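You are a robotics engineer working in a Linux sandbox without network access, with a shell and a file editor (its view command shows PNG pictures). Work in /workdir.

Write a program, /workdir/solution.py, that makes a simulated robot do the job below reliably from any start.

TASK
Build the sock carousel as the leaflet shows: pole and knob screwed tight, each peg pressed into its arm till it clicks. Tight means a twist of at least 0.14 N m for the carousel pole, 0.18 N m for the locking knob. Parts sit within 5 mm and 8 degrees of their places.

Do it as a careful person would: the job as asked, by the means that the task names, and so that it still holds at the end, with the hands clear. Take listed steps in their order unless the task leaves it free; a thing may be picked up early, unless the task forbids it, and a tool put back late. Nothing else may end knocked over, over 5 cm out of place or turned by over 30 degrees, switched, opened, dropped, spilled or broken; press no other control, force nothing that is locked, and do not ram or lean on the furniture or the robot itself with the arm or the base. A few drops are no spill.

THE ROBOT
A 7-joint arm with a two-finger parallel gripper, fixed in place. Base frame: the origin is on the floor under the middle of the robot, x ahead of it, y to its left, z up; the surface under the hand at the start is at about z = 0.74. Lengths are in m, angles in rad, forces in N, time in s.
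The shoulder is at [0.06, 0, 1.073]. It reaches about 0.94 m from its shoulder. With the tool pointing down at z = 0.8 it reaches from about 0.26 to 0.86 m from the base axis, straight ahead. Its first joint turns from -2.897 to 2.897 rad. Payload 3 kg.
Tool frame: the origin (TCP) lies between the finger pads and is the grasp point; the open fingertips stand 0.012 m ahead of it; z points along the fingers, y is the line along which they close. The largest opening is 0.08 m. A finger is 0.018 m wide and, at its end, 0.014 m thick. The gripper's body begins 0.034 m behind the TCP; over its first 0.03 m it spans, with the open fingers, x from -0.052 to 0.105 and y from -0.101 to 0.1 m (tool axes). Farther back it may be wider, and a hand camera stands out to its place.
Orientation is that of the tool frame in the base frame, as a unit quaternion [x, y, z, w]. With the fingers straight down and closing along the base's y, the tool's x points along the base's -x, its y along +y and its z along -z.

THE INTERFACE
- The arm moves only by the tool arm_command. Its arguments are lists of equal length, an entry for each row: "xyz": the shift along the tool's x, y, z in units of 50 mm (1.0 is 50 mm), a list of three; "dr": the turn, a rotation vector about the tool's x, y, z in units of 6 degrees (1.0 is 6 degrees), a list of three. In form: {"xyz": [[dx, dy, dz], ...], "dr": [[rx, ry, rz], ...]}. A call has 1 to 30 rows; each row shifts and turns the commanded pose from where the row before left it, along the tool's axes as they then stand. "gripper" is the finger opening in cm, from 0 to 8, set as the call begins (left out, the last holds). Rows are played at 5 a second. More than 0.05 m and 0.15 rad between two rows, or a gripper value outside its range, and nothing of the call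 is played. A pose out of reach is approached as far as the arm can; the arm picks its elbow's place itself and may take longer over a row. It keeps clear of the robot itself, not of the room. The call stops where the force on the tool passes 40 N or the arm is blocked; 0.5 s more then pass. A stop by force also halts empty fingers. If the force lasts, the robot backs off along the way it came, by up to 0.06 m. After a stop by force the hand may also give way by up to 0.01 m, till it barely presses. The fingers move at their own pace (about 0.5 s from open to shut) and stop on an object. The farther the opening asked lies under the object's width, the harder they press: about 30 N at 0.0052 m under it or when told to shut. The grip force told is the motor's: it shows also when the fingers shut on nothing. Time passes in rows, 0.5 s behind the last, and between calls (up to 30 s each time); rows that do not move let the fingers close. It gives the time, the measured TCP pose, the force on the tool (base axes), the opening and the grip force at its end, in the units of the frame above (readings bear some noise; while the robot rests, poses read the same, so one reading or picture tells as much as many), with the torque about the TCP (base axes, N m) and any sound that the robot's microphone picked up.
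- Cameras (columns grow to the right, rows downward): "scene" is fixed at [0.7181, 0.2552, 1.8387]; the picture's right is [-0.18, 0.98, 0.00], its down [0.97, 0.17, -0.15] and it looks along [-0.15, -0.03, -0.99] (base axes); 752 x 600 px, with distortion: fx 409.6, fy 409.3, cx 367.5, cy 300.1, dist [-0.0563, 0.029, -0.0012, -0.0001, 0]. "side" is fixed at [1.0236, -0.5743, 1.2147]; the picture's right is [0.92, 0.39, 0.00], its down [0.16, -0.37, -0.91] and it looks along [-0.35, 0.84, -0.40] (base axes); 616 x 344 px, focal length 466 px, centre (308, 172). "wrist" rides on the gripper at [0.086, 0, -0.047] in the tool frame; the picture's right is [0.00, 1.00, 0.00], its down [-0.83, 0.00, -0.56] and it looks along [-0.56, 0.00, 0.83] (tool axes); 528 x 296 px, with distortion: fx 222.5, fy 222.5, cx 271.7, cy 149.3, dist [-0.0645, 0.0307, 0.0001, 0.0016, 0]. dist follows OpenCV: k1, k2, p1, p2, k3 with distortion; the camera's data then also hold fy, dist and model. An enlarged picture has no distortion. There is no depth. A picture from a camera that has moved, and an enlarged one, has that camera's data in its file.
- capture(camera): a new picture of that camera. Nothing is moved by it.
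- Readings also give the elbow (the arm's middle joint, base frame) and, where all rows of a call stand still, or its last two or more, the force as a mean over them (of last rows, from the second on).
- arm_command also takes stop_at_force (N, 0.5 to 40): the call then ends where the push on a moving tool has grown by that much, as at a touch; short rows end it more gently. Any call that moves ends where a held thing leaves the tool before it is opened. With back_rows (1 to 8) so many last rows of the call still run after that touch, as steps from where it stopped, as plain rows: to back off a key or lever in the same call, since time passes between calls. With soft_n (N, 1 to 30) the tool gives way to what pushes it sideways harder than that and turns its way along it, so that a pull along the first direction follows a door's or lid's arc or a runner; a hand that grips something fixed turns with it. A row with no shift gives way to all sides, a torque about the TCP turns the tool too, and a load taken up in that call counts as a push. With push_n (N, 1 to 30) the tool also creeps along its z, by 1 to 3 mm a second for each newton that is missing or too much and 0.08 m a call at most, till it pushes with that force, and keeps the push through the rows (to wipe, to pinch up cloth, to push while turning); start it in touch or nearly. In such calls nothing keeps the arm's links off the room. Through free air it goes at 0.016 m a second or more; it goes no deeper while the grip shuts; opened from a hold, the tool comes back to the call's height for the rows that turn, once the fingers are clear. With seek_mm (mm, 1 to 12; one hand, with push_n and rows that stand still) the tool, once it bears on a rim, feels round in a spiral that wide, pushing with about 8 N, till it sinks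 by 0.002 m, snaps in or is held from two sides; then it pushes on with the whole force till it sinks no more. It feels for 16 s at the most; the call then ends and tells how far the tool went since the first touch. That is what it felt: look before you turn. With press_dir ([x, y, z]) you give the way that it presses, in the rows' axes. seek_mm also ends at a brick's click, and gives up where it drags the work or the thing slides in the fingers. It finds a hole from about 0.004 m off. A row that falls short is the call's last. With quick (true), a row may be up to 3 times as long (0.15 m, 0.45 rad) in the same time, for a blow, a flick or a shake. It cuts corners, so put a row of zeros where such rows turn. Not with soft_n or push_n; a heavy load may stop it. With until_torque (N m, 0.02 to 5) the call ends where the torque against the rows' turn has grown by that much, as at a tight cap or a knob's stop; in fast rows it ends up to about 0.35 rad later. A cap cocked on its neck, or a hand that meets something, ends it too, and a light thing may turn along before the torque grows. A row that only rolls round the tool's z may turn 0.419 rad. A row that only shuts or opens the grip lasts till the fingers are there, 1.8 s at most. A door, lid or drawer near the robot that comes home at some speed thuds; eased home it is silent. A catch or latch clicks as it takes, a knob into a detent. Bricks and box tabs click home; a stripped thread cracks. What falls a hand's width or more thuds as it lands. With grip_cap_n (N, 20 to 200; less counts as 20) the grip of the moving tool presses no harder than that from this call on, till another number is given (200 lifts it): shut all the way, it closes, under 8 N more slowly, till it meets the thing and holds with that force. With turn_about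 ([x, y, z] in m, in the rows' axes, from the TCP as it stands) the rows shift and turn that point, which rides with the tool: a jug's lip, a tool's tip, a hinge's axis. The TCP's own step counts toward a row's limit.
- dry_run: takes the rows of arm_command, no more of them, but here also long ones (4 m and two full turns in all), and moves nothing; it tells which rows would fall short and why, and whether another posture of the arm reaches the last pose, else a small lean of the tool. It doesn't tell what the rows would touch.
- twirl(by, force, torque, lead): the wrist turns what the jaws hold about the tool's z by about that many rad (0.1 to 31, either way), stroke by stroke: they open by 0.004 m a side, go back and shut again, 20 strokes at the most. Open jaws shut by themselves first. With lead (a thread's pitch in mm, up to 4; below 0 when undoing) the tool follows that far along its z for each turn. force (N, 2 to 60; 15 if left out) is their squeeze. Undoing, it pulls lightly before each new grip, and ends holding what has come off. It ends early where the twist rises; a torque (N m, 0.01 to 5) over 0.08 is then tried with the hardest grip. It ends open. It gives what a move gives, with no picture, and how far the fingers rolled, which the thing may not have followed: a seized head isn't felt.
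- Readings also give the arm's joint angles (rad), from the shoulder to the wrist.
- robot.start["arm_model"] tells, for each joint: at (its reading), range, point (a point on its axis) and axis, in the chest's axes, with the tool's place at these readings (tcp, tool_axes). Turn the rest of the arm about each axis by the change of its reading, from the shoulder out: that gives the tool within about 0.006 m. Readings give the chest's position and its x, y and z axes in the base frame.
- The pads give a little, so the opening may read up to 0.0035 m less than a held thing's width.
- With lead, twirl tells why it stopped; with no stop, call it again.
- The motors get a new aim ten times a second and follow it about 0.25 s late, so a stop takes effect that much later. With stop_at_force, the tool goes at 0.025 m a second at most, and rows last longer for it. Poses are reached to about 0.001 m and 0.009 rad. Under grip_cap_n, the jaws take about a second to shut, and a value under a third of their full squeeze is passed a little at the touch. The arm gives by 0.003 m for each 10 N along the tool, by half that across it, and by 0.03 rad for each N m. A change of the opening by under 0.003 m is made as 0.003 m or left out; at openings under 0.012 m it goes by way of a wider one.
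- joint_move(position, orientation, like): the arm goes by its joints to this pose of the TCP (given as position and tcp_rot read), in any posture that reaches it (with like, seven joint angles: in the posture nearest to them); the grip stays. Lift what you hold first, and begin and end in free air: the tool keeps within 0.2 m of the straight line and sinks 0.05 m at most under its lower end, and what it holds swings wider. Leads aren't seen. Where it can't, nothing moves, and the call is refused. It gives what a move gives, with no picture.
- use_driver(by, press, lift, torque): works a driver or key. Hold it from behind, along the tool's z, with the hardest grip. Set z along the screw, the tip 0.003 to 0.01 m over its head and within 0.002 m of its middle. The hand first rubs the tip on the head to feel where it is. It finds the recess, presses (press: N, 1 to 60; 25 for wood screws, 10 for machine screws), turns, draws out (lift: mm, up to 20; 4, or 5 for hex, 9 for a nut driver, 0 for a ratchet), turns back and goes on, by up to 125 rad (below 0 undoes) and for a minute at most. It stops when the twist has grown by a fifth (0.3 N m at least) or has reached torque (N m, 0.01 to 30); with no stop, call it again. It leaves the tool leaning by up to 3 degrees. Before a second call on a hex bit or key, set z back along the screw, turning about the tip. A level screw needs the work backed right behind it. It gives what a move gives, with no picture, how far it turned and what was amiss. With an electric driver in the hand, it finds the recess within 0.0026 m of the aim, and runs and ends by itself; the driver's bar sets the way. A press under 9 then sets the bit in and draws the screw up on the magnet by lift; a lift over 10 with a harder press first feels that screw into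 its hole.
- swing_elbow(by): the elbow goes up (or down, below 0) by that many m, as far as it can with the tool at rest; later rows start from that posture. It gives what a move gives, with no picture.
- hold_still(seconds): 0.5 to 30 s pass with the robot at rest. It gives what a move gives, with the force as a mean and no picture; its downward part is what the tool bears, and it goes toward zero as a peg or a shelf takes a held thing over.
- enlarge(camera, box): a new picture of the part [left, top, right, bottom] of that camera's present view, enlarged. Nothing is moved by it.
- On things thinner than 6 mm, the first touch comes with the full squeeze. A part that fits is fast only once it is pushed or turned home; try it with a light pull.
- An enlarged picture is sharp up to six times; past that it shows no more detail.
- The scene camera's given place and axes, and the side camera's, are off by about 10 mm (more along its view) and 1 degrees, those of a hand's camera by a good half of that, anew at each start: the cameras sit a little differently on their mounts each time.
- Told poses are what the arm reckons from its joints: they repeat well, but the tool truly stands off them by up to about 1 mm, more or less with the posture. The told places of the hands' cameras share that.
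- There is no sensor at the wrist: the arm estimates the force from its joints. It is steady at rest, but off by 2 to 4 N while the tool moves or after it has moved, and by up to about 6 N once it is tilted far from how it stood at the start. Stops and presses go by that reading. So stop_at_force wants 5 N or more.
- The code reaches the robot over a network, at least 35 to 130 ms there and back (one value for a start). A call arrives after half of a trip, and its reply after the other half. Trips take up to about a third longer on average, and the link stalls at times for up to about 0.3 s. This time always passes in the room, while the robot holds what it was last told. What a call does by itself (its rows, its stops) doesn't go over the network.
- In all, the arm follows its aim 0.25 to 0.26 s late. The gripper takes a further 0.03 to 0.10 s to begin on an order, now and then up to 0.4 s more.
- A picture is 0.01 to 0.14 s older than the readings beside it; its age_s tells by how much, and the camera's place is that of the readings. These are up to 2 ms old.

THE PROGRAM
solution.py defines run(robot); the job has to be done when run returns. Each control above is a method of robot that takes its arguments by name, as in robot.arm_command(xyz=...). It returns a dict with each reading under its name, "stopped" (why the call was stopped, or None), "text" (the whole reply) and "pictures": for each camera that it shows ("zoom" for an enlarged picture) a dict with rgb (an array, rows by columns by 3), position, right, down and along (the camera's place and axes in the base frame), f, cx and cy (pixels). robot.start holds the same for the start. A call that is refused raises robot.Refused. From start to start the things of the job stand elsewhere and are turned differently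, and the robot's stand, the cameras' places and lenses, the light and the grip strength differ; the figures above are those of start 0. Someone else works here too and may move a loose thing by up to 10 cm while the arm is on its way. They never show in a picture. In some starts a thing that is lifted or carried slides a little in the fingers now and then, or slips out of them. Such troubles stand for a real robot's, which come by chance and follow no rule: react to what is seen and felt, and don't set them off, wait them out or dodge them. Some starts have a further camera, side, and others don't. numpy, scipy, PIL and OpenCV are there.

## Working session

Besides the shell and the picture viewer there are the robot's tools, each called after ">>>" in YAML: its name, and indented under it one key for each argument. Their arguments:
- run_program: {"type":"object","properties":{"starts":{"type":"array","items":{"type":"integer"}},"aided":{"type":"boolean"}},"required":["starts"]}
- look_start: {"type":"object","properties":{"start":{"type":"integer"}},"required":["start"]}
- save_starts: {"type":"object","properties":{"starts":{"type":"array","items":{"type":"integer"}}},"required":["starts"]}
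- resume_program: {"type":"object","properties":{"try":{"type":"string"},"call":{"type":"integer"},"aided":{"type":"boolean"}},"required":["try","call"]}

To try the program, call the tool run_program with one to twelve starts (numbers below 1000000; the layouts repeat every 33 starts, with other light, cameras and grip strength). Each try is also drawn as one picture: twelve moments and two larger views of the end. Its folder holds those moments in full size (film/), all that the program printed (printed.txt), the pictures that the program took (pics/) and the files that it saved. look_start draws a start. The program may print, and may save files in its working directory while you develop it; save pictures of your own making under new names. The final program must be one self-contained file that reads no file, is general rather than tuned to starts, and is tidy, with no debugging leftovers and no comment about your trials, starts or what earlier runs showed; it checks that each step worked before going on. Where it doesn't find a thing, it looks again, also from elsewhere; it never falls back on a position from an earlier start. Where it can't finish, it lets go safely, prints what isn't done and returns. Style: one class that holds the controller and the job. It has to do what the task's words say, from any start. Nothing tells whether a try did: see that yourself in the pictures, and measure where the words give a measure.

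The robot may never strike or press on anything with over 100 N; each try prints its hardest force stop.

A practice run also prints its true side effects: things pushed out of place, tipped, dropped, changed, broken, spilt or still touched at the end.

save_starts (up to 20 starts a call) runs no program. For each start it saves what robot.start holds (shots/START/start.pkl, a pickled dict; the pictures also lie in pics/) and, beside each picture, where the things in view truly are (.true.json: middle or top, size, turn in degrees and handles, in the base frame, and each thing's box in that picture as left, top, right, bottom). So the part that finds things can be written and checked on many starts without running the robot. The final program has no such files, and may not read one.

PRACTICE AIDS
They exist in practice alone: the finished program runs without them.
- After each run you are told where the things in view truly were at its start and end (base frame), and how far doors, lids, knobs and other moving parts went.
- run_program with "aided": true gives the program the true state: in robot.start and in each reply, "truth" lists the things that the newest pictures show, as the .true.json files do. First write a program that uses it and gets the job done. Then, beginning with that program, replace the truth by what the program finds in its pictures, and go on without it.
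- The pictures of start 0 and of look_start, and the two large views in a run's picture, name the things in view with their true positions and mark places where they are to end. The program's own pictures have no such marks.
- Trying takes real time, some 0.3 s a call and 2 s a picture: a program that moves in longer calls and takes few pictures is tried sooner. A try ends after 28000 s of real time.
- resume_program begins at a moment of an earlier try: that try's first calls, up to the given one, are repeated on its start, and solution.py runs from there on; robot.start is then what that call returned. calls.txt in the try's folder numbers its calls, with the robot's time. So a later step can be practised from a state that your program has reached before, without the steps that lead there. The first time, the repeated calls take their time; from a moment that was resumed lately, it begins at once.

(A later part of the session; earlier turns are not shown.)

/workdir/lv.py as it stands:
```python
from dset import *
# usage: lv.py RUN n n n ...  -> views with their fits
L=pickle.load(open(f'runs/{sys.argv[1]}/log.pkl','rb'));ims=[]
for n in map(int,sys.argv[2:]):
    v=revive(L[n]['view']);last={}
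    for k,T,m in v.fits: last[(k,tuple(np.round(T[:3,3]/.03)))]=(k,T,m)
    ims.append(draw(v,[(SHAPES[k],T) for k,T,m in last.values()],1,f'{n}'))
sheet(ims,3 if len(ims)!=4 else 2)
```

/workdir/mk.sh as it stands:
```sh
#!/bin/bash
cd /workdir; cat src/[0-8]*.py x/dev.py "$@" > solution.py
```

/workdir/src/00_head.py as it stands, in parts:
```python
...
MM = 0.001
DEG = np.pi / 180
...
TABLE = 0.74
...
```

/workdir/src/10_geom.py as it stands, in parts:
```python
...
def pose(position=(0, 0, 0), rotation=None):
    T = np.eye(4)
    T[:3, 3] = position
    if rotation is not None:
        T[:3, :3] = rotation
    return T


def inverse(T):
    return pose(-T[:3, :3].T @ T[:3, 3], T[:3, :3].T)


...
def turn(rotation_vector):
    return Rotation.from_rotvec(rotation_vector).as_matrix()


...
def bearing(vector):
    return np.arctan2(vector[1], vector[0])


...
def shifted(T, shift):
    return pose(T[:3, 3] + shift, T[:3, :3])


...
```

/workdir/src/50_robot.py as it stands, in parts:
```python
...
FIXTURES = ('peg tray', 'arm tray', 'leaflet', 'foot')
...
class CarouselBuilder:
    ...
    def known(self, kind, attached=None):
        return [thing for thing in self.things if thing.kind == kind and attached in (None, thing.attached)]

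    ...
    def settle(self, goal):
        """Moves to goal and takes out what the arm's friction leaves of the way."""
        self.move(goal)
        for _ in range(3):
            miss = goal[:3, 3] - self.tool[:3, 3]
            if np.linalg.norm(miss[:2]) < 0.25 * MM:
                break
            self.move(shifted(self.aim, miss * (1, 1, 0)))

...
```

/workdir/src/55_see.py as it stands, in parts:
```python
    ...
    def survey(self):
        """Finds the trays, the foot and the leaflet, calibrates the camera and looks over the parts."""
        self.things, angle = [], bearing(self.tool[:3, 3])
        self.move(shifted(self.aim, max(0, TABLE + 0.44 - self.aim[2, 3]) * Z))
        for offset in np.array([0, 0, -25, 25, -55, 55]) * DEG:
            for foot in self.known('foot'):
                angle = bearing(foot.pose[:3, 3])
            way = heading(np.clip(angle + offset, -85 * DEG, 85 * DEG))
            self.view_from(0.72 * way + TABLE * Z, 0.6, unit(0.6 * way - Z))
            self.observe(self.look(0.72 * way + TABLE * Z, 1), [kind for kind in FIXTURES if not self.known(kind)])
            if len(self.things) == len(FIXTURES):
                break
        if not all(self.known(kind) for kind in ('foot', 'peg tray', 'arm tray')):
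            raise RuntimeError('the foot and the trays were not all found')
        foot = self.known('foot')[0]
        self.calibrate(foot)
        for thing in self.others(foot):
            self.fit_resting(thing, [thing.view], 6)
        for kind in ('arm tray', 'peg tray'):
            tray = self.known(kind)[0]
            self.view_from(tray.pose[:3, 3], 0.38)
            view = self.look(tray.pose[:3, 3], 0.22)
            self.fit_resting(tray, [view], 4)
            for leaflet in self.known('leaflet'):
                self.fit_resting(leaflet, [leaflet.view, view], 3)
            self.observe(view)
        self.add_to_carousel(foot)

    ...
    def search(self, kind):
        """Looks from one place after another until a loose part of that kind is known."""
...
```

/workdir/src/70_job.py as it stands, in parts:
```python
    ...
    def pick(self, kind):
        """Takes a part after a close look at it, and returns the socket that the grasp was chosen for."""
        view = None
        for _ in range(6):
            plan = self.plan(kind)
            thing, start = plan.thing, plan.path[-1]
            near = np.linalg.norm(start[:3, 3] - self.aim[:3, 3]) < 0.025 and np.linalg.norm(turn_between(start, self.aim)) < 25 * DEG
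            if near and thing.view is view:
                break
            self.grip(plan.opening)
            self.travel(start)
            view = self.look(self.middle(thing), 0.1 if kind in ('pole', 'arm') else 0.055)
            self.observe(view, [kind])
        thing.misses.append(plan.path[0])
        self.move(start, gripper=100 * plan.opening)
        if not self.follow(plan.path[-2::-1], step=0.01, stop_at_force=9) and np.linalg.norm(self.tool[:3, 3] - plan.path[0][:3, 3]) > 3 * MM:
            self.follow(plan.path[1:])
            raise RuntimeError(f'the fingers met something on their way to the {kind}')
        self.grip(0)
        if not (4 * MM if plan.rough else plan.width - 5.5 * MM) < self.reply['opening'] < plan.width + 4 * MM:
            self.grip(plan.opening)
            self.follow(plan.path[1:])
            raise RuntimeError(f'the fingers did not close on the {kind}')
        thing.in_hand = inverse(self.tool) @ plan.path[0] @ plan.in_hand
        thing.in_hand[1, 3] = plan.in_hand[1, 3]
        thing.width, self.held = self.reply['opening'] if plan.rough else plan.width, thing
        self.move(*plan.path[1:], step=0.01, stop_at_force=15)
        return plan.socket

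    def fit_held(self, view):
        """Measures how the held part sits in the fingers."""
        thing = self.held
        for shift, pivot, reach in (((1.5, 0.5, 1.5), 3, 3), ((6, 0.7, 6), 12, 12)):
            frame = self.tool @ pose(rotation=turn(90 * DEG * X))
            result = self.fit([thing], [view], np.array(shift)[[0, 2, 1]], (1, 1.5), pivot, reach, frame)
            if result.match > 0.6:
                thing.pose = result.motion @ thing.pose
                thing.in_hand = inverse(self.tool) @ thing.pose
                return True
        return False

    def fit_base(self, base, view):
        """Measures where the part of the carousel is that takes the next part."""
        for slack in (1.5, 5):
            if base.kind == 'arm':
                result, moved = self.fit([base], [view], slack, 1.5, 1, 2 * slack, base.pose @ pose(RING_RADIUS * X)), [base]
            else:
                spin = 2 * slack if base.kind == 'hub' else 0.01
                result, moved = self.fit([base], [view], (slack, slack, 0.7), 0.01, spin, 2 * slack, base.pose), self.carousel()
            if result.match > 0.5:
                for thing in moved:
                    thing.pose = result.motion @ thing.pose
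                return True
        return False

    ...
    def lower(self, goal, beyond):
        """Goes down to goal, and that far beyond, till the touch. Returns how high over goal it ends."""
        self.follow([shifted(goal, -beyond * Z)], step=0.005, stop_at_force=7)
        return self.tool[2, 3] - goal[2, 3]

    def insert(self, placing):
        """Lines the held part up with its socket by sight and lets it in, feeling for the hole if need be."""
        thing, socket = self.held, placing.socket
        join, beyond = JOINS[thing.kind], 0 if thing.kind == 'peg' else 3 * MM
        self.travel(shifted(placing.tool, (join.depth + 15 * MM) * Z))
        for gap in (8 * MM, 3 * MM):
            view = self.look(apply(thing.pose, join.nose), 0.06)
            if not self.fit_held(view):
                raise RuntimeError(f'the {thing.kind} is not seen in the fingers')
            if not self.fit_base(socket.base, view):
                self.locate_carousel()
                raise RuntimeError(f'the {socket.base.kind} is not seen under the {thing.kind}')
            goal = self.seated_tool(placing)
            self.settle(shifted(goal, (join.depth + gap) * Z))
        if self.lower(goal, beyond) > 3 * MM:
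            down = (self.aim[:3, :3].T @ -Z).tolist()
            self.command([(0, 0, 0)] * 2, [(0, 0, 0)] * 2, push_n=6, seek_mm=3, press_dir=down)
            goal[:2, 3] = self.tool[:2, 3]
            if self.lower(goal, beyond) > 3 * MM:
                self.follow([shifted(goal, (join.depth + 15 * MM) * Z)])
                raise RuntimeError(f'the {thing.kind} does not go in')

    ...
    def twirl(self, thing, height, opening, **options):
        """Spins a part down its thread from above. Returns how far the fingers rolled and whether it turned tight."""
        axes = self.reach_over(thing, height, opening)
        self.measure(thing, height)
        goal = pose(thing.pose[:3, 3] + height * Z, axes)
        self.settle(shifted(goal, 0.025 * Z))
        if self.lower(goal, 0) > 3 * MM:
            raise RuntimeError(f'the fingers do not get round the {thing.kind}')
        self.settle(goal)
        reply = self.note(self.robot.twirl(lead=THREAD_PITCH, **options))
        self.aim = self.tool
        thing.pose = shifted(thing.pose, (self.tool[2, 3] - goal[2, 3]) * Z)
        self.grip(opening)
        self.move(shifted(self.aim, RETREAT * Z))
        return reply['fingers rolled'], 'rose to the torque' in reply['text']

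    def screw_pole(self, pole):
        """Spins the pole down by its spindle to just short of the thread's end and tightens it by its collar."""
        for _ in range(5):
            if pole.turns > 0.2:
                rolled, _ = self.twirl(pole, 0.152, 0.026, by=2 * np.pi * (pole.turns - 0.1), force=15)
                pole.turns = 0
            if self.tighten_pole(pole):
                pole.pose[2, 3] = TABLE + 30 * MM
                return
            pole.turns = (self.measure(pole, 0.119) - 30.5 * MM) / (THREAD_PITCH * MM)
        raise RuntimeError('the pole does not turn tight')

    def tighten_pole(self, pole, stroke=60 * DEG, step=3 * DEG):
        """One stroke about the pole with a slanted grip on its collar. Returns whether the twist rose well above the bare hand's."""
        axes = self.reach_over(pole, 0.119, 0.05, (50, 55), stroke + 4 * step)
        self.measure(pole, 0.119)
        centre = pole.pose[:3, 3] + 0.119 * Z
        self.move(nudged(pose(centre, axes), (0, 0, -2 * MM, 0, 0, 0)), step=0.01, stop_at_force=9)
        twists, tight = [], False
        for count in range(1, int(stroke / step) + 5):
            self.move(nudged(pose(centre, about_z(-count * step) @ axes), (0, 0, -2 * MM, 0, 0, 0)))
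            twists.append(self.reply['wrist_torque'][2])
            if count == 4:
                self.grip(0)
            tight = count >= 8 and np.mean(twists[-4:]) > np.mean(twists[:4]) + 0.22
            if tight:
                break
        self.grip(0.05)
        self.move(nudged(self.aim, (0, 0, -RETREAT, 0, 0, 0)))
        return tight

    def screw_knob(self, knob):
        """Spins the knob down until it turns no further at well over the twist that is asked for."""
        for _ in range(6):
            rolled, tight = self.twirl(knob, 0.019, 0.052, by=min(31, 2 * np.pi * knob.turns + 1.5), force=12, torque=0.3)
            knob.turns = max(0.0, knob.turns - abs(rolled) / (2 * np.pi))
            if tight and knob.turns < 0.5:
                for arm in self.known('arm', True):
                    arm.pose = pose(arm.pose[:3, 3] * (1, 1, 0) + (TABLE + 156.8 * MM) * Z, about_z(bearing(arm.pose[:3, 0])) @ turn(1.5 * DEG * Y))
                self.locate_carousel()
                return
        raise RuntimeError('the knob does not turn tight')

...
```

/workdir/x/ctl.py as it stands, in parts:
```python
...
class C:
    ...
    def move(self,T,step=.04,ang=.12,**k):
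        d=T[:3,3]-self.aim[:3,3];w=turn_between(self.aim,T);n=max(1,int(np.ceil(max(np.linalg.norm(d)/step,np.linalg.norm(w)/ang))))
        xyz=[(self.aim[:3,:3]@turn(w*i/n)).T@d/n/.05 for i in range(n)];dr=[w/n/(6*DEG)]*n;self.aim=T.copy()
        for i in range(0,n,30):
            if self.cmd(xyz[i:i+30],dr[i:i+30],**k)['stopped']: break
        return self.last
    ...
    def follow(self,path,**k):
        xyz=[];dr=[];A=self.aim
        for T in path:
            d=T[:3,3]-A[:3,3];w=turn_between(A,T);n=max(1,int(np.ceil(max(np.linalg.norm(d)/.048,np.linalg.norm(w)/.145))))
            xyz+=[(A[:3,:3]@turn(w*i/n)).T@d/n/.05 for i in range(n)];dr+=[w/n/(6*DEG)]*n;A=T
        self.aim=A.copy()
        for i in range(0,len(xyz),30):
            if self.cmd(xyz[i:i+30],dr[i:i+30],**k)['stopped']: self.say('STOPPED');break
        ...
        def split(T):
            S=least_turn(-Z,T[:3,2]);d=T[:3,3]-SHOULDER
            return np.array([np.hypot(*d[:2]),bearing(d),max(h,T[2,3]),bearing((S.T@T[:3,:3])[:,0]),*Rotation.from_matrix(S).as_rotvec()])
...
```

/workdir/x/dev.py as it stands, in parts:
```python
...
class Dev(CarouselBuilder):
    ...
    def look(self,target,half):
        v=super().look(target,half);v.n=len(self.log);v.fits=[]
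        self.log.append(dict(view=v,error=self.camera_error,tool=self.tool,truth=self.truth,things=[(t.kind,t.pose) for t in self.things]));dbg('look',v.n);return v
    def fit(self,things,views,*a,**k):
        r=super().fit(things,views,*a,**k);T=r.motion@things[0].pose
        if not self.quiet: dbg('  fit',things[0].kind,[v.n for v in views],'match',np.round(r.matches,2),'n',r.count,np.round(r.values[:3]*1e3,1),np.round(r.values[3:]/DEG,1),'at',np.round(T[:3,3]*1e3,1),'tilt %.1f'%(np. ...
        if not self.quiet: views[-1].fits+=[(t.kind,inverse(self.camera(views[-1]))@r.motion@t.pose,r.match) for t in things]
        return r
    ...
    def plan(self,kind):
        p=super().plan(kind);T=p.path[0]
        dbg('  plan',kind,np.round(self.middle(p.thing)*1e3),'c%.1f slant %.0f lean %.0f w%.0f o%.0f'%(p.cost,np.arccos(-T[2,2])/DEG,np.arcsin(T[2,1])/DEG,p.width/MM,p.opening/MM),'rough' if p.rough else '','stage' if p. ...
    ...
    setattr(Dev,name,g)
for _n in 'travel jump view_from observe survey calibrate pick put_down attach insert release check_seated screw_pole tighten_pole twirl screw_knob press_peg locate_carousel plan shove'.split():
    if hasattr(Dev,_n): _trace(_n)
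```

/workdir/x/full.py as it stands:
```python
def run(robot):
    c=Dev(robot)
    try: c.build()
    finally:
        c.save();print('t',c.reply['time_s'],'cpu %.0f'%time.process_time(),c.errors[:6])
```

```bash
cd /workdir && cut -c1-260 runs/005_start16/printed.txt | tail -32; echo ======; cut -c1-260 runs/013_start16/printed.txt | tail -40; sed -n '/^def job/,$p' runs/005_start16/solution.py | tail -20;  sed -n '/^def job/,$p' runs/013_start16/solution.py | tail -20
```

```text
cal namespace(values=array([ 0.0033,  0.0052,  0.0073, -0.0071, -0.0036, -0.0025,  0.0005,  0.0003]), match=np.float64(0.9423459244532804), matches=array([0.9464, 0.9341, 0.9464]), count=503, error=array([0.0009, 0.0007, 0.0002, 0.0029, 0.0049, 0.0066, 0.0001,
  fit pole match 0.90 n 77 [-0.0716  0.1886  0.0289  0.1237  0.0595  0.    ] +- [0.4496 0.2818 0.2901 1.7602 1.9165 0.1   ]
down t 20.1 p [805.9 201.1 896.2] F [-1.7, 0.2, 1.0] M [-0.13, -0.07, 0.02] o 0.0402 0.1 | []
grip t 21.1 p [805.8 201.1 896.2] F [-1.7, 0.2, 1.2] M [-0.12, -0.08, 0.01] o 0.0117 31.3 | ['mean force: [-1.74, 0.25, 1.13]']
lift t 22.1 p [805.4 201.3 976. ] F [-0.8, -0.6, -1.3] M [-0.15, 0.04, 0.06] o 0.0117 31.1 | []
over t 24.9 p [450.3 385.6 962.5] F [0.4, 0.3, 0.1] M [-0.08, 0.13, 0.01] o 0.0117 31.2 | []
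  fit pole match 0.95 n 97 [  0.4476   0.1953   0.6642   3.7941 -10.1608   0.    ] +- [0.3012 0.1303 0.8077 2.9504 9.1702 0.1   ]
[[-0.9712 -0.2382  0.0107 -0.0006]
 [-0.2382  0.9712 -0.0014  0.0001]
 [-0.0101 -0.0039 -0.9999  0.1515]
 [ 0.      0.      0.      1.    ]]
  fit foot match 0.99 n 181 [-0.1578  0.1329 -0.0833  0.0013  0.0011 -0.    ] +- [0.1035 0.0942 0.1476 0.1    0.0999 0.1   ]
[0.4504 0.3855 0.7399]
pre t 25.9 p [450.9 385.7 939.8] F [-1.0, -0.4, 2.5] M [-0.13, 0.09, -0.06] o 0.0117 31.5 | []
touch t 28.1 p [450.6 385.1 927.4] F [-3.6, -3.1, 0.7] M [0.01, 0.08, 0.01] o 0.0117 31.4 | ["stopped in row 8: the force on the tool changed by as much as was asked; the commanded pose now lies on the row's line, as far along as the tool got"]
[-0.0002 -0.0011  0.036 ]
[{'name': 'carousel pole', 'centre': [0.451, 0.385, 0.861], 'size': [0.032, 0.032, 0.172], 'yaw': -16.0, 'tilt': 0, 'foot_top_z': [0.775, 0.947]}]
seek t 45.5 p [449.  384.2 927.3] F [0.6, 1.8, 4.9] M [0.02, 0.14, -0.11] o 0.0117 31.4 | ['mean force: [-0.23, -0.74, 5.92]', 'the tool went since the first touch: [-0.0015, -0.0009, -0.0002]']
[-0.0019 -0.0018  0.0359]
open t 47.0 p [449.  384.2 927.2] F [-0.3, 0.3, 0.6] M [-0.11, 0.13, -0.09] o 0.0296 0.1 | ['mean force: [-0.25, 0.46, 0.7]']
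[{'name': 'carousel pole', 'centre': [0.449, 0.385, 0.861], 'size': [0.032, 0.032, 0.172], 'yaw': -14.0, 'tilt': 0, 'foot_top_z': [0.775, 0.947]}]
twirl t 95.7 p [449.1 384.6 925. ] F [-0.3, -1.5, 1.3] M [0.01, -0.03, -0.2] o 0.0199 0.1 | ['mean force: [-0.28, -1.48, 1.29]', 'fingers rolled: 12.008', 'strokes: 6']
[{'name': 'carousel pole', 'centre': [0.449, 0.384, 0.858], 'size': [0.032, 0.032, 0.172], 'yaw': 18.0, 'tilt': 0, 'foot_top_z': [0.773, 0.944]}] [{'name': 'weighted carousel foot', 'centre': [0.449, 0.384, 0.761], 'size': [0.16, 0.16, 0.042], 'yaw': 40.0, 'ti
twirl t 143.7 p [448.9 384.6 922. ] F [-0.6, -0.5, 2.5] M [-0.1, 0.03, -0.05] o 0.0199 0.0 | ['mean force: [-0.69, -0.47, 2.5]', 'fingers rolled: 12.008', 'strokes: 6']
[{'name': 'carousel pole', 'centre': [0.449, 0.384, 0.856], 'size': [0.032, 0.032, 0.172], 'yaw': 50.0, 'tilt': 0, 'foot_top_z': [0.77, 0.942]}] [{'name': 'weighted carousel foot', 'centre': [0.449, 0.384, 0.761], 'size': [0.16, 0.16, 0.042], 'yaw': 40.0, 'til
twirl t 171.0 p [442.4 386.  921.3] F [-0.8, 0.8, 1.1] M [-0.18, 0.09, -0.04] o 0.0199 0.0 | ['mean force: [-0.72, 0.57, 0.99]', 'fingers rolled: 4.643', 'strokes: 4', 'stopped: the twist at the wrist rose to the torque asked for']
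[{'name': 'carousel pole', 'centre': [0.442, 0.385, 0.856], 'size': [0.032, 0.032, 0.172], 'yaw': -17.0, 'tilt': 0, 'foot_top_z': [0.77, 0.942]}] [{'name': 'weighted carousel foot', 'centre': [0.442, 0.385, 0.761], 'size': [0.16, 0.16, 0.042], 'yaw': 31.0, 'ti
twirl t 195.8 p [439.4 387.  922.1] F [-1.8, -0.7, 1.5] M [0.02, -0.08, -0.04] o 0.0199 0.1 | ['mean force: [-1.75, -0.59, 1.42]', 'fingers rolled: 2.635', 'strokes: 4', 'stopped: the twist at the wrist rose to the torque asked for']
[{'name': 'carousel pole', 'centre': [0.439, 0.391, 0.856], 'size': [0.032, 0.032, 0.172], 'yaw': -32.0, 'tilt': 0, 'foot_top_z': [0.77, 0.942]}] [{'name': 'weighted carousel foot', 'centre': [0.439, 0.391, 0.761], 'size': [0.16, 0.16, 0.042], 'yaw': 21.0, 'ti
======
[0.0001 0.0006 0.0077 0.0011 0.0191] [-3.3028 -3.274  -3.3315 -3.2452 -3.2165]
  fly q [ 0.667  0.525  0.637  2.105 -0.504  0.665 -2.983] want [ 1.3325  0.4198 -0.0256  2.1294  0.0187  0.5926 -3.3315] err [-0.8615 -0.1886 -0.9   ]
  fit arm match 1.00 n 121 [-1.1088 -0.4773  0.484   0.0077 -1.2402  3.6328] +- [0.214  0.1835 0.4083 1.9983 1.8488 2.5856]
grip t 385.1 p [211.8 585.3 757.7] F [0.6, -1.6, 1.4] M [0.04, 0.13, 0.01] o 0.007 30.9 | ['mean force: [0.47, -1.6, 1.28]']
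  fly q [ 0.469  0.232  0.408  2.164 -0.145  0.768 -1.183] want [ 0.9101  0.2126 -0.0436  2.1682  0.0131  0.7597 -1.289 ] err [-1.021   1.3574  0.1469]
  fit arm match 1.00 n 45 [-0.2951 -0.6607  0.8134  1.3937 -4.7815 -1.7359] +- [0.6136 0.1402 0.4693 2.9359 9.2275 2.8421]
  fit hub match 0.91 n 293 [-0.7873 -0.0905  0.6254 -0.1221  0.0978 -7.665 ] +- [0.086  0.0675 0.1176 1.8414 1.8708 3.42  ]
pre [21.0197  0.0115 24.6336]
touch t 393.4 p [422.1 427.6 930.2] F [-1.9, -0.7, 3.4] M [-0.1, 0.02, 0.02] o 0.007 31.2 | ["stopped in row 3: the force on the tool changed by as much as was asked; the commanded pose now lies on the row's line, as far along as the tool got"]
[21.0576 -0.4867 21.2336]
seek t 399.5 p [421.6 425.7 908.1] F [-1.0, -1.2, 3.1] M [-0.01, -0.03, 0.08] o 0.007 30.7 | ['mean force: [-1.33, -1.51, 5.77]', 'the tool went since the first touch: [-0.0001, -0.0021, -0.022]', 'stopped in row 3: it sank and bears again, or is held from two
[19.6029  0.6653 -0.5321]
  fly q [ 0.253  0.661  0.031  1.721 -0.028  0.761  0.044] want [ 0.2632  0.6619  0.0213  1.72   -0.019   0.7598  0.0344] err [-0.5 -0.1 -0.5]
  fit knob match 0.41 n 111 [ 0.1913  1.4617  0.1538  0.0909 -0.0545 -0.    ] +- [0.2548 0.2189 0.4817 1.9842 1.9972 0.1   ]
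grip t 410.6 p [704.7 188.6 763. ] F [-1.0, -1.4, 2.4] M [-0.02, -0.11, -0.08] o 0.0374 31.1 | ['mean force: [-1.08, -1.47, 2.47]']
  fly q [ 0.593  0.131  0.19   2.197 -0.037  0.812  1.145] want [ 0.7067  0.1295  0.0727  2.1957 -0.0129  0.8168  1.1276] err [-0.4  0.6 -0.4]
  fit knob match 0.59 n 69 [-1.5376 -0.2902  0.4414 -1.3608  0.6986 -0.    ] +- [0.4746 0.253  0.6442 9.5364 9.6779 0.1   ]
[[-0.9672 -0.2538  0.001   0.0011]
 [-0.2538  0.9672  0.0013 -0.0002]
 [-0.0013  0.001  -1.      0.0184]
 [ 0.      0.      0.      1.    ]]
  fit hub match 0.93 n 90 [ 1.8995  0.3902 -0.2352 -0.0165  0.0428 13.3397] +- [ 0.2376  0.2091  0.3759  1.9922  1.9935 11.1251]
[0.4486 0.3848 0.8917]
touch t 417.6 p [449.7 384.1 943.6] F [-1.4, -0.1, 2.5] M [-0.22, 0.12, 0.17] o 0.0378 31.9 | ["stopped in row 7: the force on the tool changed by as much as was asked; the commanded pose now lies on the row's line, as far along as the tool got"]
     [('knob', 179.0, 0, [0.45, 0.384, 0.941]), ('hub', 124.0, 0, [0.45, 0.384, 0.91]), ('pole', -17.0, 0, [0.45, 0.384, 0.856]), ('foot', 40.0, 0, [0.45, 0.384, 0.761])] [(0.902, 4), (0.902, 4), (0.902, 4), (0.902, 4), (0.902, 4)]
[ 0.1449 -0.4781 33.4988]
twirl t 448.3 p [450.3 384.3 942.1] F [-1.4, 0.3, 0.5] M [-0.21, -0.02, -0.06] o 0.0577 0.1 | ['mean force: [-1.38, 0.25, 0.56]', 'fingers rolled: 6.004', 'strokes: 3']
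     [('knob', -165.0, 0, [0.45, 0.384, 0.939]), ('hub', 124.0, 0, [0.45, 0.384, 0.91]), ('pole', -17.0, 0, [0.45, 0.384, 0.856]), ('foot', 40.0, 0, [0.45, 0.384, 0.761])] [(0.902, 4), (0.902, 4), (0.902, 4), (0.902, 4), (0.902, 4)]
twirl t 478.5 p [449.1 384.1 940.9] F [0.3, -0.7, 1.2] M [-0.06, 0.23, -0.02] o 0.0577 0.0 | ['mean force: [0.31, -0.73, 1.15]', 'fingers rolled: 6.004', 'strokes: 3']
     [('knob', -149.0, 0, [0.45, 0.384, 0.938]), ('hub', 124.0, 0, [0.45, 0.384, 0.91]), ('pole', -17.0, 0, [0.45, 0.384, 0.856]), ('foot', 40.0, 0, [0.45, 0.384, 0.761])] [(0.902, 4), (0.902, 4), (0.902, 4), (0.902, 4), (0.902, 4)]
twirl t 511.0 p [449.6 383.8 940.1] F [-2.8, -1.4, 1.3] M [0.1, 0.0, -0.06] o 0.0577 0.0 | ['mean force: [-2.67, -1.38, 1.22]', 'fingers rolled: 6.004', 'strokes: 3']
     [('knob', -133.0, 0, [0.45, 0.384, 0.937]), ('hub', 124.0, 0, [0.45, 0.384, 0.91]), ('pole', -17.0, 0, [0.45, 0.384, 0.856]), ('foot', 40.0, 0, [0.45, 0.384, 0.761])] [(0.902, 4), (0.902, 4), (0.902, 4), (0.902, 4), (0.902, 4)]
twirl t 543.5 p [449.1 383.9 939.5] F [-1.0, -0.8, 0.9] M [-0.07, 0.18, 0.01] o 0.0577 0.0 | ['mean force: [-0.78, -0.86, 0.86]', 'fingers rolled: 6.004', 'strokes: 3']
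     [('knob', -117.0, 0, [0.45, 0.384, 0.936]), ('hub', 124.0, 0, [0.45, 0.384, 0.91]), ('pole', -17.0, 0, [0.45, 0.384, 0.856]), ('foot', 40.0, 0, [0.45, 0.384, 0.761])] [(0.902, 4), (0.902, 4), (0.902, 4), (0.902, 4), (0.902, 4)]
twirl t 574.9 p [449.6 384.  939. ] F [0.1, -0.7, 1.5] M [0.01, -0.01, -0.09] o 0.0577 0.0 | ['mean force: [0.08, -0.65, 1.46]', 'fingers rolled: 6.004', 'strokes: 4']
     [('knob', -101.0, 0, [0.45, 0.384, 0.935]), ('hub', 124.0, 0, [0.45, 0.384, 0.91]), ('pole', -17.0, 0, [0.45, 0.384, 0.856]), ('foot', 40.0, 0, [0.45, 0.384, 0.761])] [(0.902, 4), (0.902, 4), (0.902, 4), (0.902, 4), (0.902, 4)]
twirl t 638.2 p [449.6 384.1 938.4] F [0.0, -0.3, 2.1] M [-0.23, 0.14, 0.01] o 0.0577 0.1 | ['mean force: [-0.36, -0.29, 1.76]', 'fingers rolled: 6.004', 'strokes: 8']
     [('knob', -85.0, 0, [0.45, 0.384, 0.933]), ('hub', 124.0, 0, [0.45, 0.384, 0.91]), ('pole', -17.0, 0, [0.45, 0.384, 0.856]), ('foot', 40.0, 0, [0.45, 0.384, 0.761])] [(0.903, 3), (0.903, 3), (0.903, 3), (0.903, 3), (0.903, 3)]
def job(c):
    foot=c.calibrate(pose([.45,.385,.74]));F=foot[:3,3];az=bearing(F)+np.pi
    pole=pose([.806,.201,.744]);a2=bearing(pole[:3,3])+np.pi
    c.grip(40);c.jump(pose(pole[:3,3]+.21*Z,facing_down(a2)))
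    pole=c.measure('pole',pole,c.zoom(pole[:3,3]+.12*Z,.08,'pole'),[.003,.003,.0003,.002,.002,1e-4])
    c.move(pose(pole[:3,3]+.152*Z,facing_down(a2)),stop_at_force=10);c.say('down');c.grip(0);c.say('grip')
    held=inverse(c.tool)@pole
    c.move(shifted(c.aim,.08*Z));c.say('lift')
    c.jump(pose(F+(.152+.07)*Z,facing_down(az)));c.say('over')
    v=c.zoom(F+.07*Z,.04,'hover');P=c.measure('pole',c.tool@held,v,[.001,.001,.001,.02,.02,1e-4]);held=inverse(c.tool)@P;print(held)
    foot=c.measure('foot',foot,v,[.002,.002,.0002,1e-4,1e-4,1e-4],others=[('pole',P)]);F=foot[:3,3];print(F)
    T=pose(F+.048*Z,c.tool[:3,:3]@held[:3,:3]);T[:3,:3]=least_turn(T[:3,2],Z)@T[:3,:3];c.move(T@inverse(held));c.say('pre')
    c.move(shifted(c.aim,-.025*Z),step=.002,stop_at_force=6);c.say('touch');print((c.tool@held)[:3,3]-F)
    c.side(F+.04*Z,.03,'touch');print(c.tr('pole'))
    c.cmd([(0,0,0)]*3,push_n=6,seek_mm=3);c.say('seek');print((c.tool@held)[:3,3]-F)
    c.grip(30);c.say('open');c.note(c.robot.hold_still(seconds=1));c.side(F+.1*Z,.11,'released');print(c.tr('pole'))
    for i in range(4):
        c.note(c.robot.twirl(by=12,force=15,torque=.2,lead=1.25));c.say('twirl');c.side(F+.04*Z,.03,'twirl');print(c.tr('pole'),c.tr('foot'))
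    v=c.zoom(apply(slot,[.012,0,.027]),.04,'hover')
    A=c.measure('arm',c.tool@held,v,[.001,.0003,.001,.003,.01,.003],reach=.002,others=[('pole',pose(F+.03*Z))]);held=inverse(c.tool)@A
    H=c.measure('hub',hub,v,[.002,.002,.0005,.002,.002,.04],others=[('arm',A),('pole',pose(F+.03*Z))]);slot=H@inverse(hub)@slot;hub=H
    c.move(shifted(slot,.0245*Z)@inverse(held));print('pre',apply(inverse(slot)@c.tool@held,[.02,0,0])*1e3)
    c.move(shifted(c.aim,-.028*Z),step=.004,stop_at_force=7);c.say('touch');print(apply(inverse(slot)@c.tool@held,[.02,0,0])*1e3)
    if apply(inverse(slot)@c.tool@held,[.02,0,0])[2]>.004:
        c.cmd([(0,0,0)]*3,push_n=6,seek_mm=2,press_dir=(-c.tool[2,:3]).tolist());c.aim=c.tool.copy();c.say('seek');print(apply(inverse(slot)@c.tool@held,[.02,0,0])*1e3)
    c.grip(55);c.move(shifted(c.aim,.06*Z))
    knob=pose([.705,.187,.744]);G=pose([0,0,.019],facing_down(bearing(knob[:3,3])+np.pi))
    c.fly(shifted(knob@G,.08*Z),1.02);knob=c.measure('knob',knob,c.zoom(knob[:3,3]+.015*Z,.045,'knob'),[.003,.003,.0005,.002,.002,1e-4])
    c.move(shifted(knob@G,.03*Z));c.move(knob@G,stop_at_force=10);c.grip(0);c.say('grip');held=inverse(c.tool)@knob
    c.fly(pose(F+(.202+.019+.005)*Z,facing_down(az-60*DEG)),1.02)
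    v=c.zoom(c.tool[:3,3]-.035*Z,.06,'knobhover');K=c.measure('knob',c.tool@held,v,[.001,.001,.001,.01,.01,1e-4]);held=inverse(c.tool)@K;print(held)
    hub=c.measure('hub',hub,v,[.002,.002,.0005,.002,.002,.04],others=[('knob',K)]);print(hub[:3,3])
    c.move(shifted(c.aim,(hub[:3,3]-K[:3,3])*(1,1,0)));c.move(shifted(c.aim,-.035*Z),step=.004,stop_at_force=7);c.side(F+.12*Z,.13,'knobon');st('touch');print(((c.tool@held)[:3,3]-hub[:3,3])*1e3)
    c.side(F+.18*Z,.04,'knobon');c.side(F+.12*Z,.13,'knobon')
    for i in range(6):
        c.note(c.robot.twirl(by=6.0,force=10,torque=.07,lead=1.25));c.aim=c.tool.copy();st('twirl');c.side(F+.12*Z,.13,'knob')
        if 'twist' in c.last['text'] or 'torque' in str(c.last['stopped']): break
    c.side(F+.18*Z,.04,'knobon')
```

```bash
cd /workdir && grep -v "^   \." runs/022_start3/debug.txt | head -60 | cut -c1-150; python lv.py 022_start3 0 1 2 3
```

```text
> survey
> view_from 0.6
> travel
look 0
> observe
  found peg tray [608.5 122.8 764.3] tilt 0 merit 1.78
  found leaflet [827.8 391.3 880. ] tilt 0 merit 1.80
> view_from 0.6
> travel
look 1
> observe
  found arm tray [630.1 161.6 752.7] tilt 0 merit 1.53
> view_from 0.6
> travel
look 2
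> observe
> view_from 0.6
> travel
look 3
> observe
  found foot [448.5 373.2 748.5] tilt 0 merit 1.88
> calibrate foot
> travel
look 4
> travel
look 5
> travel
look 6
> travel
look 7
> travel
look 8
> travel
look 9
  cal [ 0.4 -2.4 -6.2] [-0.25  0.53  0.03] [0.4415 0.3723 0.74  ]
  fit peg tray [0] match [0.81] n 172 [-2.5  5.3  0. ] [-0.  -0.   0.3] at [637.1 156.3 740. ] tilt 0.0
  fit leaflet [0] match [0.86] n 111 [-1.8  8.8 -0. ] [-0.  -0.   0.5] at [846.5 412.8 740. ] tilt 0.0
  fit arm tray [1] match [0.63] n 162 [-0.4  8.1 -0. ] [-0.   0.   0.3] at [626.6 167.  744. ] tilt 0.0
> view_from 0.38
> travel
look 10
  fit arm tray [10] match [0.41] n 233 [ 3.   0.4 -0. ] [ 0.   0.  -0.2] at [629.6 167.4 744. ] tilt 0.0
  fit leaflet [0, 10] match [0.88 0.81] n 181 [-3.   0.2  0. ] [ 0.   0.  -0.6] at [843.6 412.9 740. ] tilt 0.0
> observe
  found hub [668.7 249.1 759.9] tilt 0 merit 1.92
  found knob [630.9 137.8 754.1] tilt 0 merit 1.96
  found peg [669.1  63.6 753.7] tilt 82 merit 1.84
  found peg [688.3 172.3 753.4] tilt 82 merit 1.83
  found peg [490.8 163.7 784.8] tilt 0 merit 1.80
  found peg [523.3 125.2 784.8] tilt 0 merit 1.66
  found peg [634.4  56.5 753.5] tilt 81 merit 1.64
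  found pole [742.  154.3 758.2] tilt 88 merit 1.88
< observe cpu 4.4
> view_from 0.38
> travel
look 11
  fit peg tray [11] match [0.75] n 214 [-1.  -1.9 -0. ] [-0.   0.  -0.2] at [636.2 154.3 740. ] tilt 0.0
  fit leaflet [0, 11] match [0.91 0.73] n 175 [ 0.2 -0.5 -0. ] [-0.   0.  -0.1] at [843.7 412.4 740. ] tilt 0.0
> observe
  fit hub [11] match [0.99] n 79 [-0.1 -0.2  0.1] [0.1 0.  0.3] at [668.4 249.  744.1] tilt 0.2
```

View /workdir/v/a.png

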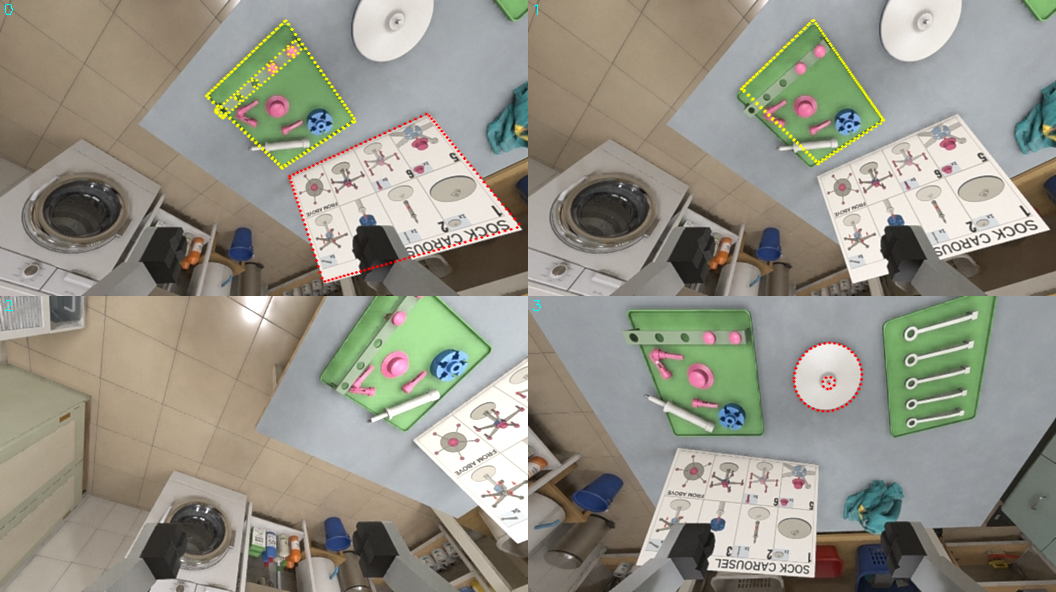

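```bash
cd /workdir && awk '/> insert/{f=1} f' runs/022_start11/debug.txt | sed -e 's/q \[[^]]*\]//' | cut -c1-190 | head -64
```

```text
> insert
> travel
   .18 62.9 [468.7 413.2 947.9] F [-2.6, 0.4, 1.4] Mz 0.24 o 0.0119 
look 10
  fit pole [10] match [0.92] n 84 [-0.2 -1.9  0.3] [ 0.   0.2 -0.9] at [467.6 410.3 798.4] tilt 1.3
  fit foot [10] match [0.98] n 148 [ 0.   0.  -0.9] [0. 0. 0.] at [468.4 412.8 739.1] tilt 0.0
   .19 63.9 [467.1 412.4 938.9] F [-1.5, -1.1, 3.8] Mz 0.05 o 0.0119 
   .20 64.7 [468.9 412.6 938.6] F [-2.8, -1.9, 3.4] Mz 0.06 o 0.0119 
   .21 65.4 [467.1 412.5 938.6] F [-2.7, -2.8, 3.1] Mz -0.03 o 0.0119 
   .22 66.2 [468.  413.1 938.1] F [-2.0, -2.9, 2.4] Mz 0.06 o 0.0119 
look 11
  fit pole [11] match [0.94] n 84 [ 0.3 -1.   0. ] [-0.   0.2  0.1] at [468.4 413.3 789.7] tilt 0.1
  fit foot [11] match [0.97] n 149 [0.1 0.3 0.1] [ 0.  0. -0.] at [468.5 413.  739.1] tilt 0.0
   .23 67.2 [467.2 412.6 931.9] F [-1.7, -2.5, 3.5] Mz 0.18 o 0.0119 
   .24 67.9 [468.1 413.2 932.9] F [-2.1, -2.6, 3.0] Mz 0.16 o 0.0119 
   .25 69.3 [468.5 412.9 926. ] F [-1.6, -1.5, 3.3] Mz 0.17 o 0.0119  stopped in row 3: the force on the tool changed by as much as was asked; the commanded pose now lies on the ro
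   .26 74.9 [468.6 412.5 926.1] F [-1.3, 1.5, 1.0] Mz 0.02 o 0.0119  the tool went since the first touch: [0.0001, -0.0006, 0.0001] stopped in row 2: it sank and bears again, or is held from
   .27 76.0 [468.6 412.9 926. ] F [-1.5, -1.1, 2.8] Mz -0.01 o 0.0119  stopped in row 2: the force on the tool changed by as much as was asked; the commanded pose now lies on the ro
   .28 76.9 [468.9 412.2 944.8] F [-4.4, -2.9, 1.2] Mz 0.06 o 0.0119 
! insert RuntimeError('the pole does not go in')
< attach cpu 3.2
> attach pole
> insert
> travel
   .29 78.5 [468.8 412.5 945.3] F [-1.5, -2.2, 4.1] Mz 0.01 o 0.0119 
look 12
  fit pole [12] match [0.94] n 86 [0.4 0.  0.2] [ 0.1  0.1 -0.6] at [467.8 410.8 797. ] tilt 0.7
  fit foot [12] match [0.97] n 147 [ 0.1 -2.6 -0.3] [ 0.  0. -0.] at [468.6 410.4 738.8] tilt 0.0
   .30 79.5 [469.  410.9 937. ] F [-1.2, -1.7, 4.0] Mz 0.08 o 0.0119 
   .31 80.3 [468.  410.2 936.7] F [-1.5, -1.1, 4.3] Mz 0.18 o 0.0119 
   .32 81.2 [468.  411.3 936.3] F [-1.0, -1.0, 3.5] Mz 0.11 o 0.0119 
   .33 82.0 [468.2 410.9 936.4] F [-0.5, -0.7, 3.4] Mz 0.13 o 0.0119 
look 13
  fit pole [13] match [0.95] n 84 [ 0.1 -0.6 -0.2] [-0.2 -0.  -0. ] at [468.  410.3 788.6] tilt 0.2
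  fit foot [13] match [0.96] n 150 [0.1 0.3 0.2] [ 0.  0. -0.] at [468.7 410.8 739. ] tilt 0.0
   .34 83.0 [468.6 410.8 931.1] F [-0.9, -1.8, 3.3] Mz 0.02 o 0.0119 
   .35 84.1 [468.5 410.6 926. ] F [-1.0, -1.4, 4.7] Mz 0.14 o 0.0119  stopped in row 3: the force on the tool changed by as much as was asked; the commanded pose now lies on the ro
   .36 88.3 [468.5 410.2 925.9] F [-0.3, -1.9, 1.3] Mz -0.01 o 0.0119  the tool went since the first touch: [-0.0004, -0.0008, 0.0002] stopped in row 2: it sank and bears again, or is held f
   .37 89.5 [468.9 410.4 925.7] F [-0.6, -1.1, 3.4] Mz 0.1 o 0.0119  stopped in row 2: the force on the tool changed by as much as was asked; the commanded pose now lies on the ro
   .38 90.4 [467.4 409.6 943.6] F [-2.4, -2.3, 2.2] Mz 0.03 o 0.0119 
! insert RuntimeError('the pole does not go in')
> attach pole
> insert
> travel
   .39 91.8 [467.7 409.9 943.7] F [-2.0, -1.9, 2.0] Mz 0.07 o 0.0119 
look 14
  fit pole [14] match [0.99] n 86 [0.5 0.3 0. ] [-0.1  0.  -0.4] at [466.7 408.7 795.8] tilt 0.4
  fit foot [14] match [0.96] n 147 [-3.3 -4.8  0.1] [ 0.  0. -0.] at [465.4 406.  739. ] tilt 0.0
   .40 92.8 [464.1 405.7 936.9] F [-3.6, -0.4, 1.5] Mz 0.13 o 0.0119 
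   .41 93.5 [466.2 406.8 936.9] F [-3.3, -1.4, 1.5] Mz 0.08 o 0.0119 
   .42 94.3 [464.5 406.5 936.7] F [-2.9, -1.7, 1.2] Mz 0.05 o 0.0119 
   .43 95.1 [466.2 406.7 936.5] F [-2.5, -1.0, 0.4] Mz 0.07 o 0.0119 
look 15
  fit pole [15] match [0.94] n 84 [-0.1 -0.5  0.1] [0.1 0.1 0.1] at [466.6 406.6 789.1] tilt 0.2
  fit foot [15] match [0.95] n 151 [0.4 0.5 0.3] [0. 0. 0.] at [465.8 406.6 739.4] tilt 0.0
   .44 96.0 [464.7 406.4 931.7] F [-2.3, -2.1, 1.1] Mz 0.03 o 0.0119 
   .45 96.8 [465.5 407.1 932.3] F [-2.4, -1.5, 0.8] Mz 0.06 o 0.0119 
   .46 98.1 [465.8 406.6 925.7] F [-1.2, -2.1, 3.5] Mz -0.03 o 0.0119  stopped in row 3: the force on the tool changed by as much as was asked; the commanded pose now lies on the ro
   .47 103.8 [465.9 406.6 925.7] F [-1.1, -2.3, 2.7] Mz -0.01 o 0.0119  the tool went since the first touch: [0.0, -0.0001, 0.0] stopped in row 2: it sank and bears again, or is held from tw
   .48 104.9 [466.  406.6 925.7] F [-1.4, -1.8, 2.9] Mz 0.03 o 0.0119  stopped in row 2: the force on the tool changed by as much as was asked; the commanded pose now lies on the ro
   .49 105.8 [465.7 406.3 944.2] F [-2.4, -1.2, 2.5] Mz 0.01 o 0.0119 
! insert RuntimeError('the pole does not go in')
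> attach pole
> insert
```

```bash
cd /workdir && cat > ed.py <<'EOF'
import glob
def rep(old,new):
    hits=[f for f in sorted(glob.glob('/workdir/src/*.py'))+['/workdir/x/dev.py'] if old in open(f).read()]
    assert len(hits)==1 and open(hits[0]).read().count(old)==1,(hits,old[:80])
    s=open(hits[0]).read();open(hits[0],'w').write(s.replace(old,new))
def fun(name,new):
    """replace a whole function or method"""
    import re
    for f in sorted(glob.glob('/workdir/src/*.py')):
        s=open(f).read();m=re.search(r'^( *)def %s\('%name,s,re.M)
        if not m: continue
        lines=s[m.start():].split('\n');n=1;ind=len(m.group(1))
        while n<len(lines) and (not lines[n].strip() or len(lines[n])-len(lines[n].lstrip())>ind): n+=1
        while not lines[n-1].strip(): n-=1
        open(f,'w').write(s[:m.start()]+'\n'.join(([new.strip('\n')] if new else [])+lines[n+(0 if new else 1):]));return
    raise KeyError(name)
EOF
python - <<'EOF'
from ed import *
rep('''        for offset in np.array([0, 0, -25, 25, -55, 55]) * DEG:
            for foot in self.known('foot'):
                angle = bearing(foot.pose[:3, 3])
''','''        for offset in np.array([0, 0, 0, 20, -20, 55, -55]) * DEG:
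            for thing in self.things + self.known('leaflet') + self.known('foot'):
                angle = bearing(thing.pose[:3, 3])
''')
rep("[kind for kind in FIXTURES if not self.known(kind)])","FIXTURES)")
rep('''            if np.linalg.norm(miss[:2]) < 0.25 * MM:
                break
            self.move(shifted(self.aim, miss * (1, 1, 0)))''','''            if np.linalg.norm(miss[:2]) < 0.3 * MM:
                break
            self.move(shifted(self.aim, miss * (0.5, 0.5, 0)))''')
fun('fit_held','''
    def fit_held(self, view):
        """Measures how the held part sits in the fingers: as it was gripped, or else having slid."""
        thing, frame = self.held, self.tool @ pose(rotation=turn(90 * DEG * X))
        views = [view] + ([self.look(self.tool[:3, 3], 0.06)] if thing.kind == 'pole' else [])
        for shift, pivot, reach in (((1.5, 1.2, 0.5), 3, 3), ((6, 6, 0.7), 12, 12)):
            thing.pose = self.tool @ thing.gripped
            result = self.fit([thing], views, shift, (1, 1.5), pivot, reach, frame)
            if result.match > 0.6:
                thing.pose = result.motion @ thing.pose
                thing.in_hand = inverse(self.tool) @ thing.pose
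                return True
        return False
''')
rep('''        thing.in_hand[1, 3] = plan.in_hand[1, 3]
''','''        thing.in_hand[1, 3] = plan.in_hand[1, 3]
        thing.gripped = thing.in_hand
''')
rep("(slack, slack, 0.7), 0.01, spin","(slack, slack, 0.3), 0.01, spin")
rep("self.follow([shifted(goal, (join.depth + 15 * MM) * Z)])\n                raise","self.follow([shifted(goal, (join.depth + 15 * MM) * Z)], step=0.005)\n                raise")
s=open('src/70_job.py').read().replace("if self.lower(goal, beyond) > 3 * MM:","if self.lower(goal, beyond) > 3.5 * MM:");open('src/70_job.py','w').write(s)
rep('''        return reply['fingers rolled'], 'rose to the torque' in reply['text']''','''        thing.turns -= abs(reply['fingers rolled']) / (2 * np.pi)
        return 'rose to the torque' in reply['text'] or 'too hard' in reply['text']''')
rep("Returns how far the fingers rolled and whether it turned tight.","Returns whether the twist rose.")
fun('screw_pole','''
    def screw_pole(self, pole):
        """Spins the pole down by its spindle and tightens it by its collar, where the fingers can twist harder."""
        for _ in range(6):
            if self.twirl(pole, 0.152, 0.026, by=2 * np.pi * max(pole.turns + 0.3, 0.6), force=15) or pole.turns < -0.2:
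                if self.tighten_pole(pole):
                    pole.pose[2, 3] = TABLE + 30 * MM
                    return
        raise RuntimeError('the pole does not turn tight')
''')
rep("stroke=60 * DEG, step=3 * DEG","stroke=24 * DEG, step=3 * DEG")
rep('''            rolled, tight = self.twirl(knob, 0.019, 0.052, by=min(31, 2 * np.pi * knob.turns + 1.5), force=12, torque=0.3)
            knob.turns = max(0.0, knob.turns - abs(rolled) / (2 * np.pi))
''','''            tight = self.twirl(knob, 0.019, 0.052, by=2 * np.pi * np.clip(knob.turns + 0.3, 0.6, 4.9), force=12, torque=0.3)
''')
EOF
./mk.sh x/full.py
```

```text
(no output)
```

>>> run_program:
  starts: [3,11]

```text
start 3: the program ran to its end; ended at 784 s after 388 calls; force stops 1, the hardest at 40 N; side effects: none; picture: runs/023_start3/film.png
truly, at the start (base frame, m): weighted carousel foot middle [0.442, 0.372, 0.761], turned 133.0 degrees; slotted hub middle [0.669, 0.248, 0.764], turned -50.0 degrees; carousel arm middle [0.212, 0.47, 0.755], turned -33.0 degrees; carousel arm middle [0.242, 0.517, 0.755], turned -33.0 degrees; carousel arm middle [0.273, 0.563, 0.755], turned -33.0 degrees; carousel arm middle [0.304, 0.61, 0.755], turned -33.0 degrees; carousel arm middle [0.334, 0.657, 0.755], turned -33.0 degrees; carousel pole middle [0.743, 0.141, 0.759], turned 96.0 degrees; locking knob middle [0.631, 0.138, 0.76], turned -50.0 degrees; swivel peg middle [0.491, 0.164, 0.777], turned -50.0 degrees; swivel peg middle [0.524, 0.126, 0.777], turned -50.0 degrees; swivel peg middle [0.685, 0.178, 0.752], turned 118.0 degrees; swivel peg middle [0.63, 0.063, 0.752], turned 122.0 degrees; swivel peg middle [0.665, 0.057, 0.753], turned 154.0 degrees; green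 peg tray middle [0.636, 0.155, 0.767], turned -50.0 degrees
truly, at the end (base frame, m): weighted carousel foot middle [0.44, 0.37, 0.761], turned 129.0 degrees; slotted hub middle [0.44, 0.37, 0.91], turned 82.0 degrees; carousel arm middle [0.48, 0.298, 0.904], turned -61.0 degrees; carousel arm middle [0.521, 0.386, 0.904], turned 12.0 degrees; carousel arm middle [0.366, 0.406, 0.905], turned 155.0 degrees; carousel arm middle [0.451, 0.452, 0.904], turned 83.0 degrees; carousel arm middle [0.385, 0.31, 0.905], turned -132.0 degrees; carousel pole middle [0.44, 0.37, 0.856], turned 11.0 degrees; locking knob middle [0.44, 0.37, 0.933], turned -167.0 degrees; swivel peg middle [0.491, 0.164, 0.777], turned -50.0 degrees; swivel peg middle [0.574, 0.398, 0.885], turned 143.0 degrees; swivel peg middle [0.685, 0.178, 0.752], turned 118.0 degrees; swivel peg middle [0.63, 0.063, 0.752], turned 120.0 degrees; swivel peg middle [0.665, 0.057, 0.753], turned 154.0 degrees; leaflet middle [0.843, 0.408, 0.873], turned -59.0 degrees; green peg tray middle [0.636, 0.155, 0.767], turned -50.0 degrees
The carousel is not finished: the hand was stopped on its way.
t 784.3 cpu 38 ['insert@353: the hub is not seen under the arm', 'insert@406: the hub is not seen under the arm', 'press_peg@753: the hand was stopped on its way', 'press_peg@769: the hand was stopped on its way', 'press_peg@783: the hand was stopped on its way']

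start 11: the program ran to its end; ended at 540 s after 275 calls; force stops 0; side effects: carousel knob is still touched; picture: runs/023_start11/film.png
truly, at the start (base frame, m): weighted carousel foot middle [0.469, 0.413, 0.761], turned -177.0 degrees; slotted hub middle [0.719, 0.306, 0.764], turned -113.0 degrees; carousel arm middle [0.162, 0.455, 0.755], turned -26.0 degrees; carousel arm middle [0.186, 0.505, 0.755], turned -26.0 degrees; carousel arm middle [0.211, 0.556, 0.755], turned -26.0 degrees; carousel arm middle [0.235, 0.606, 0.755], turned -26.0 degrees; carousel arm middle [0.259, 0.657, 0.755], turned -26.0 degrees; carousel pole middle [0.845, 0.197, 0.83], turned -8.0 degrees; locking knob middle [0.704, 0.1, 0.76], turned 51.0 degrees; swivel peg middle [0.581, 0.135, 0.777], turned -27.0 degrees; swivel peg middle [0.626, 0.113, 0.777], turned -27.0 degrees; swivel peg middle [0.77, 0.097, 0.753], turned 20.0 degrees; swivel peg middle [0.807, 0.227, 0.752], turned 172.0 degrees; swivel peg middle [0.775, 0.198, 0.752], turned -2.0 degrees; green arm tray middle [0.211, 0.556, 0.746], turned -26.0 degrees
truly, at the end (base frame, m): weighted carousel foot middle [0.469, 0.413, 0.761], turned 176.0 degrees; slotted hub middle [0.469, 0.412, 0.91], turned 13.0 degrees; carousel arm middle [0.549, 0.43, 0.902], turned 13.0 degrees; carousel arm middle [0.393, 0.445, 0.902], turned 157.0 degrees; carousel arm middle [0.414, 0.351, 0.902], turned -131.0 degrees; carousel arm middle [0.477, 0.494, 0.902], turned 85.0 degrees; carousel arm middle [0.511, 0.342, 0.902], turned -59.0 degrees; carousel pole middle [0.469, 0.413, 0.856], turned -150.0 degrees; locking knob middle [0.477, 0.463, 1.186], turned 75.0 degrees; swivel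 peg middle [0.581, 0.135, 0.777], turned -27.0 degrees; swivel peg middle [0.626, 0.113, 0.777], turned -27.0 degrees; swivel peg middle [0.77, 0.097, 0.753], turned 20.0 degrees; swivel peg middle [0.807, 0.227, 0.752], turned 172.0 degrees; swivel peg middle [0.775, 0.198, 0.752], turned -2.0 degrees
The carousel is not finished: the hub is not seen under the knob.
t 539.5 cpu 34 ['pick@429: the fingers did not close on the arm', 'insert@496: the hub is not seen under the knob', 'insert@501: the hub is not seen under the knob', 'insert@509: the hub is not seen under the knob', 'insert@514: the hub is not seen under the knob', 'insert@519: the hub is not seen under the knob']
```

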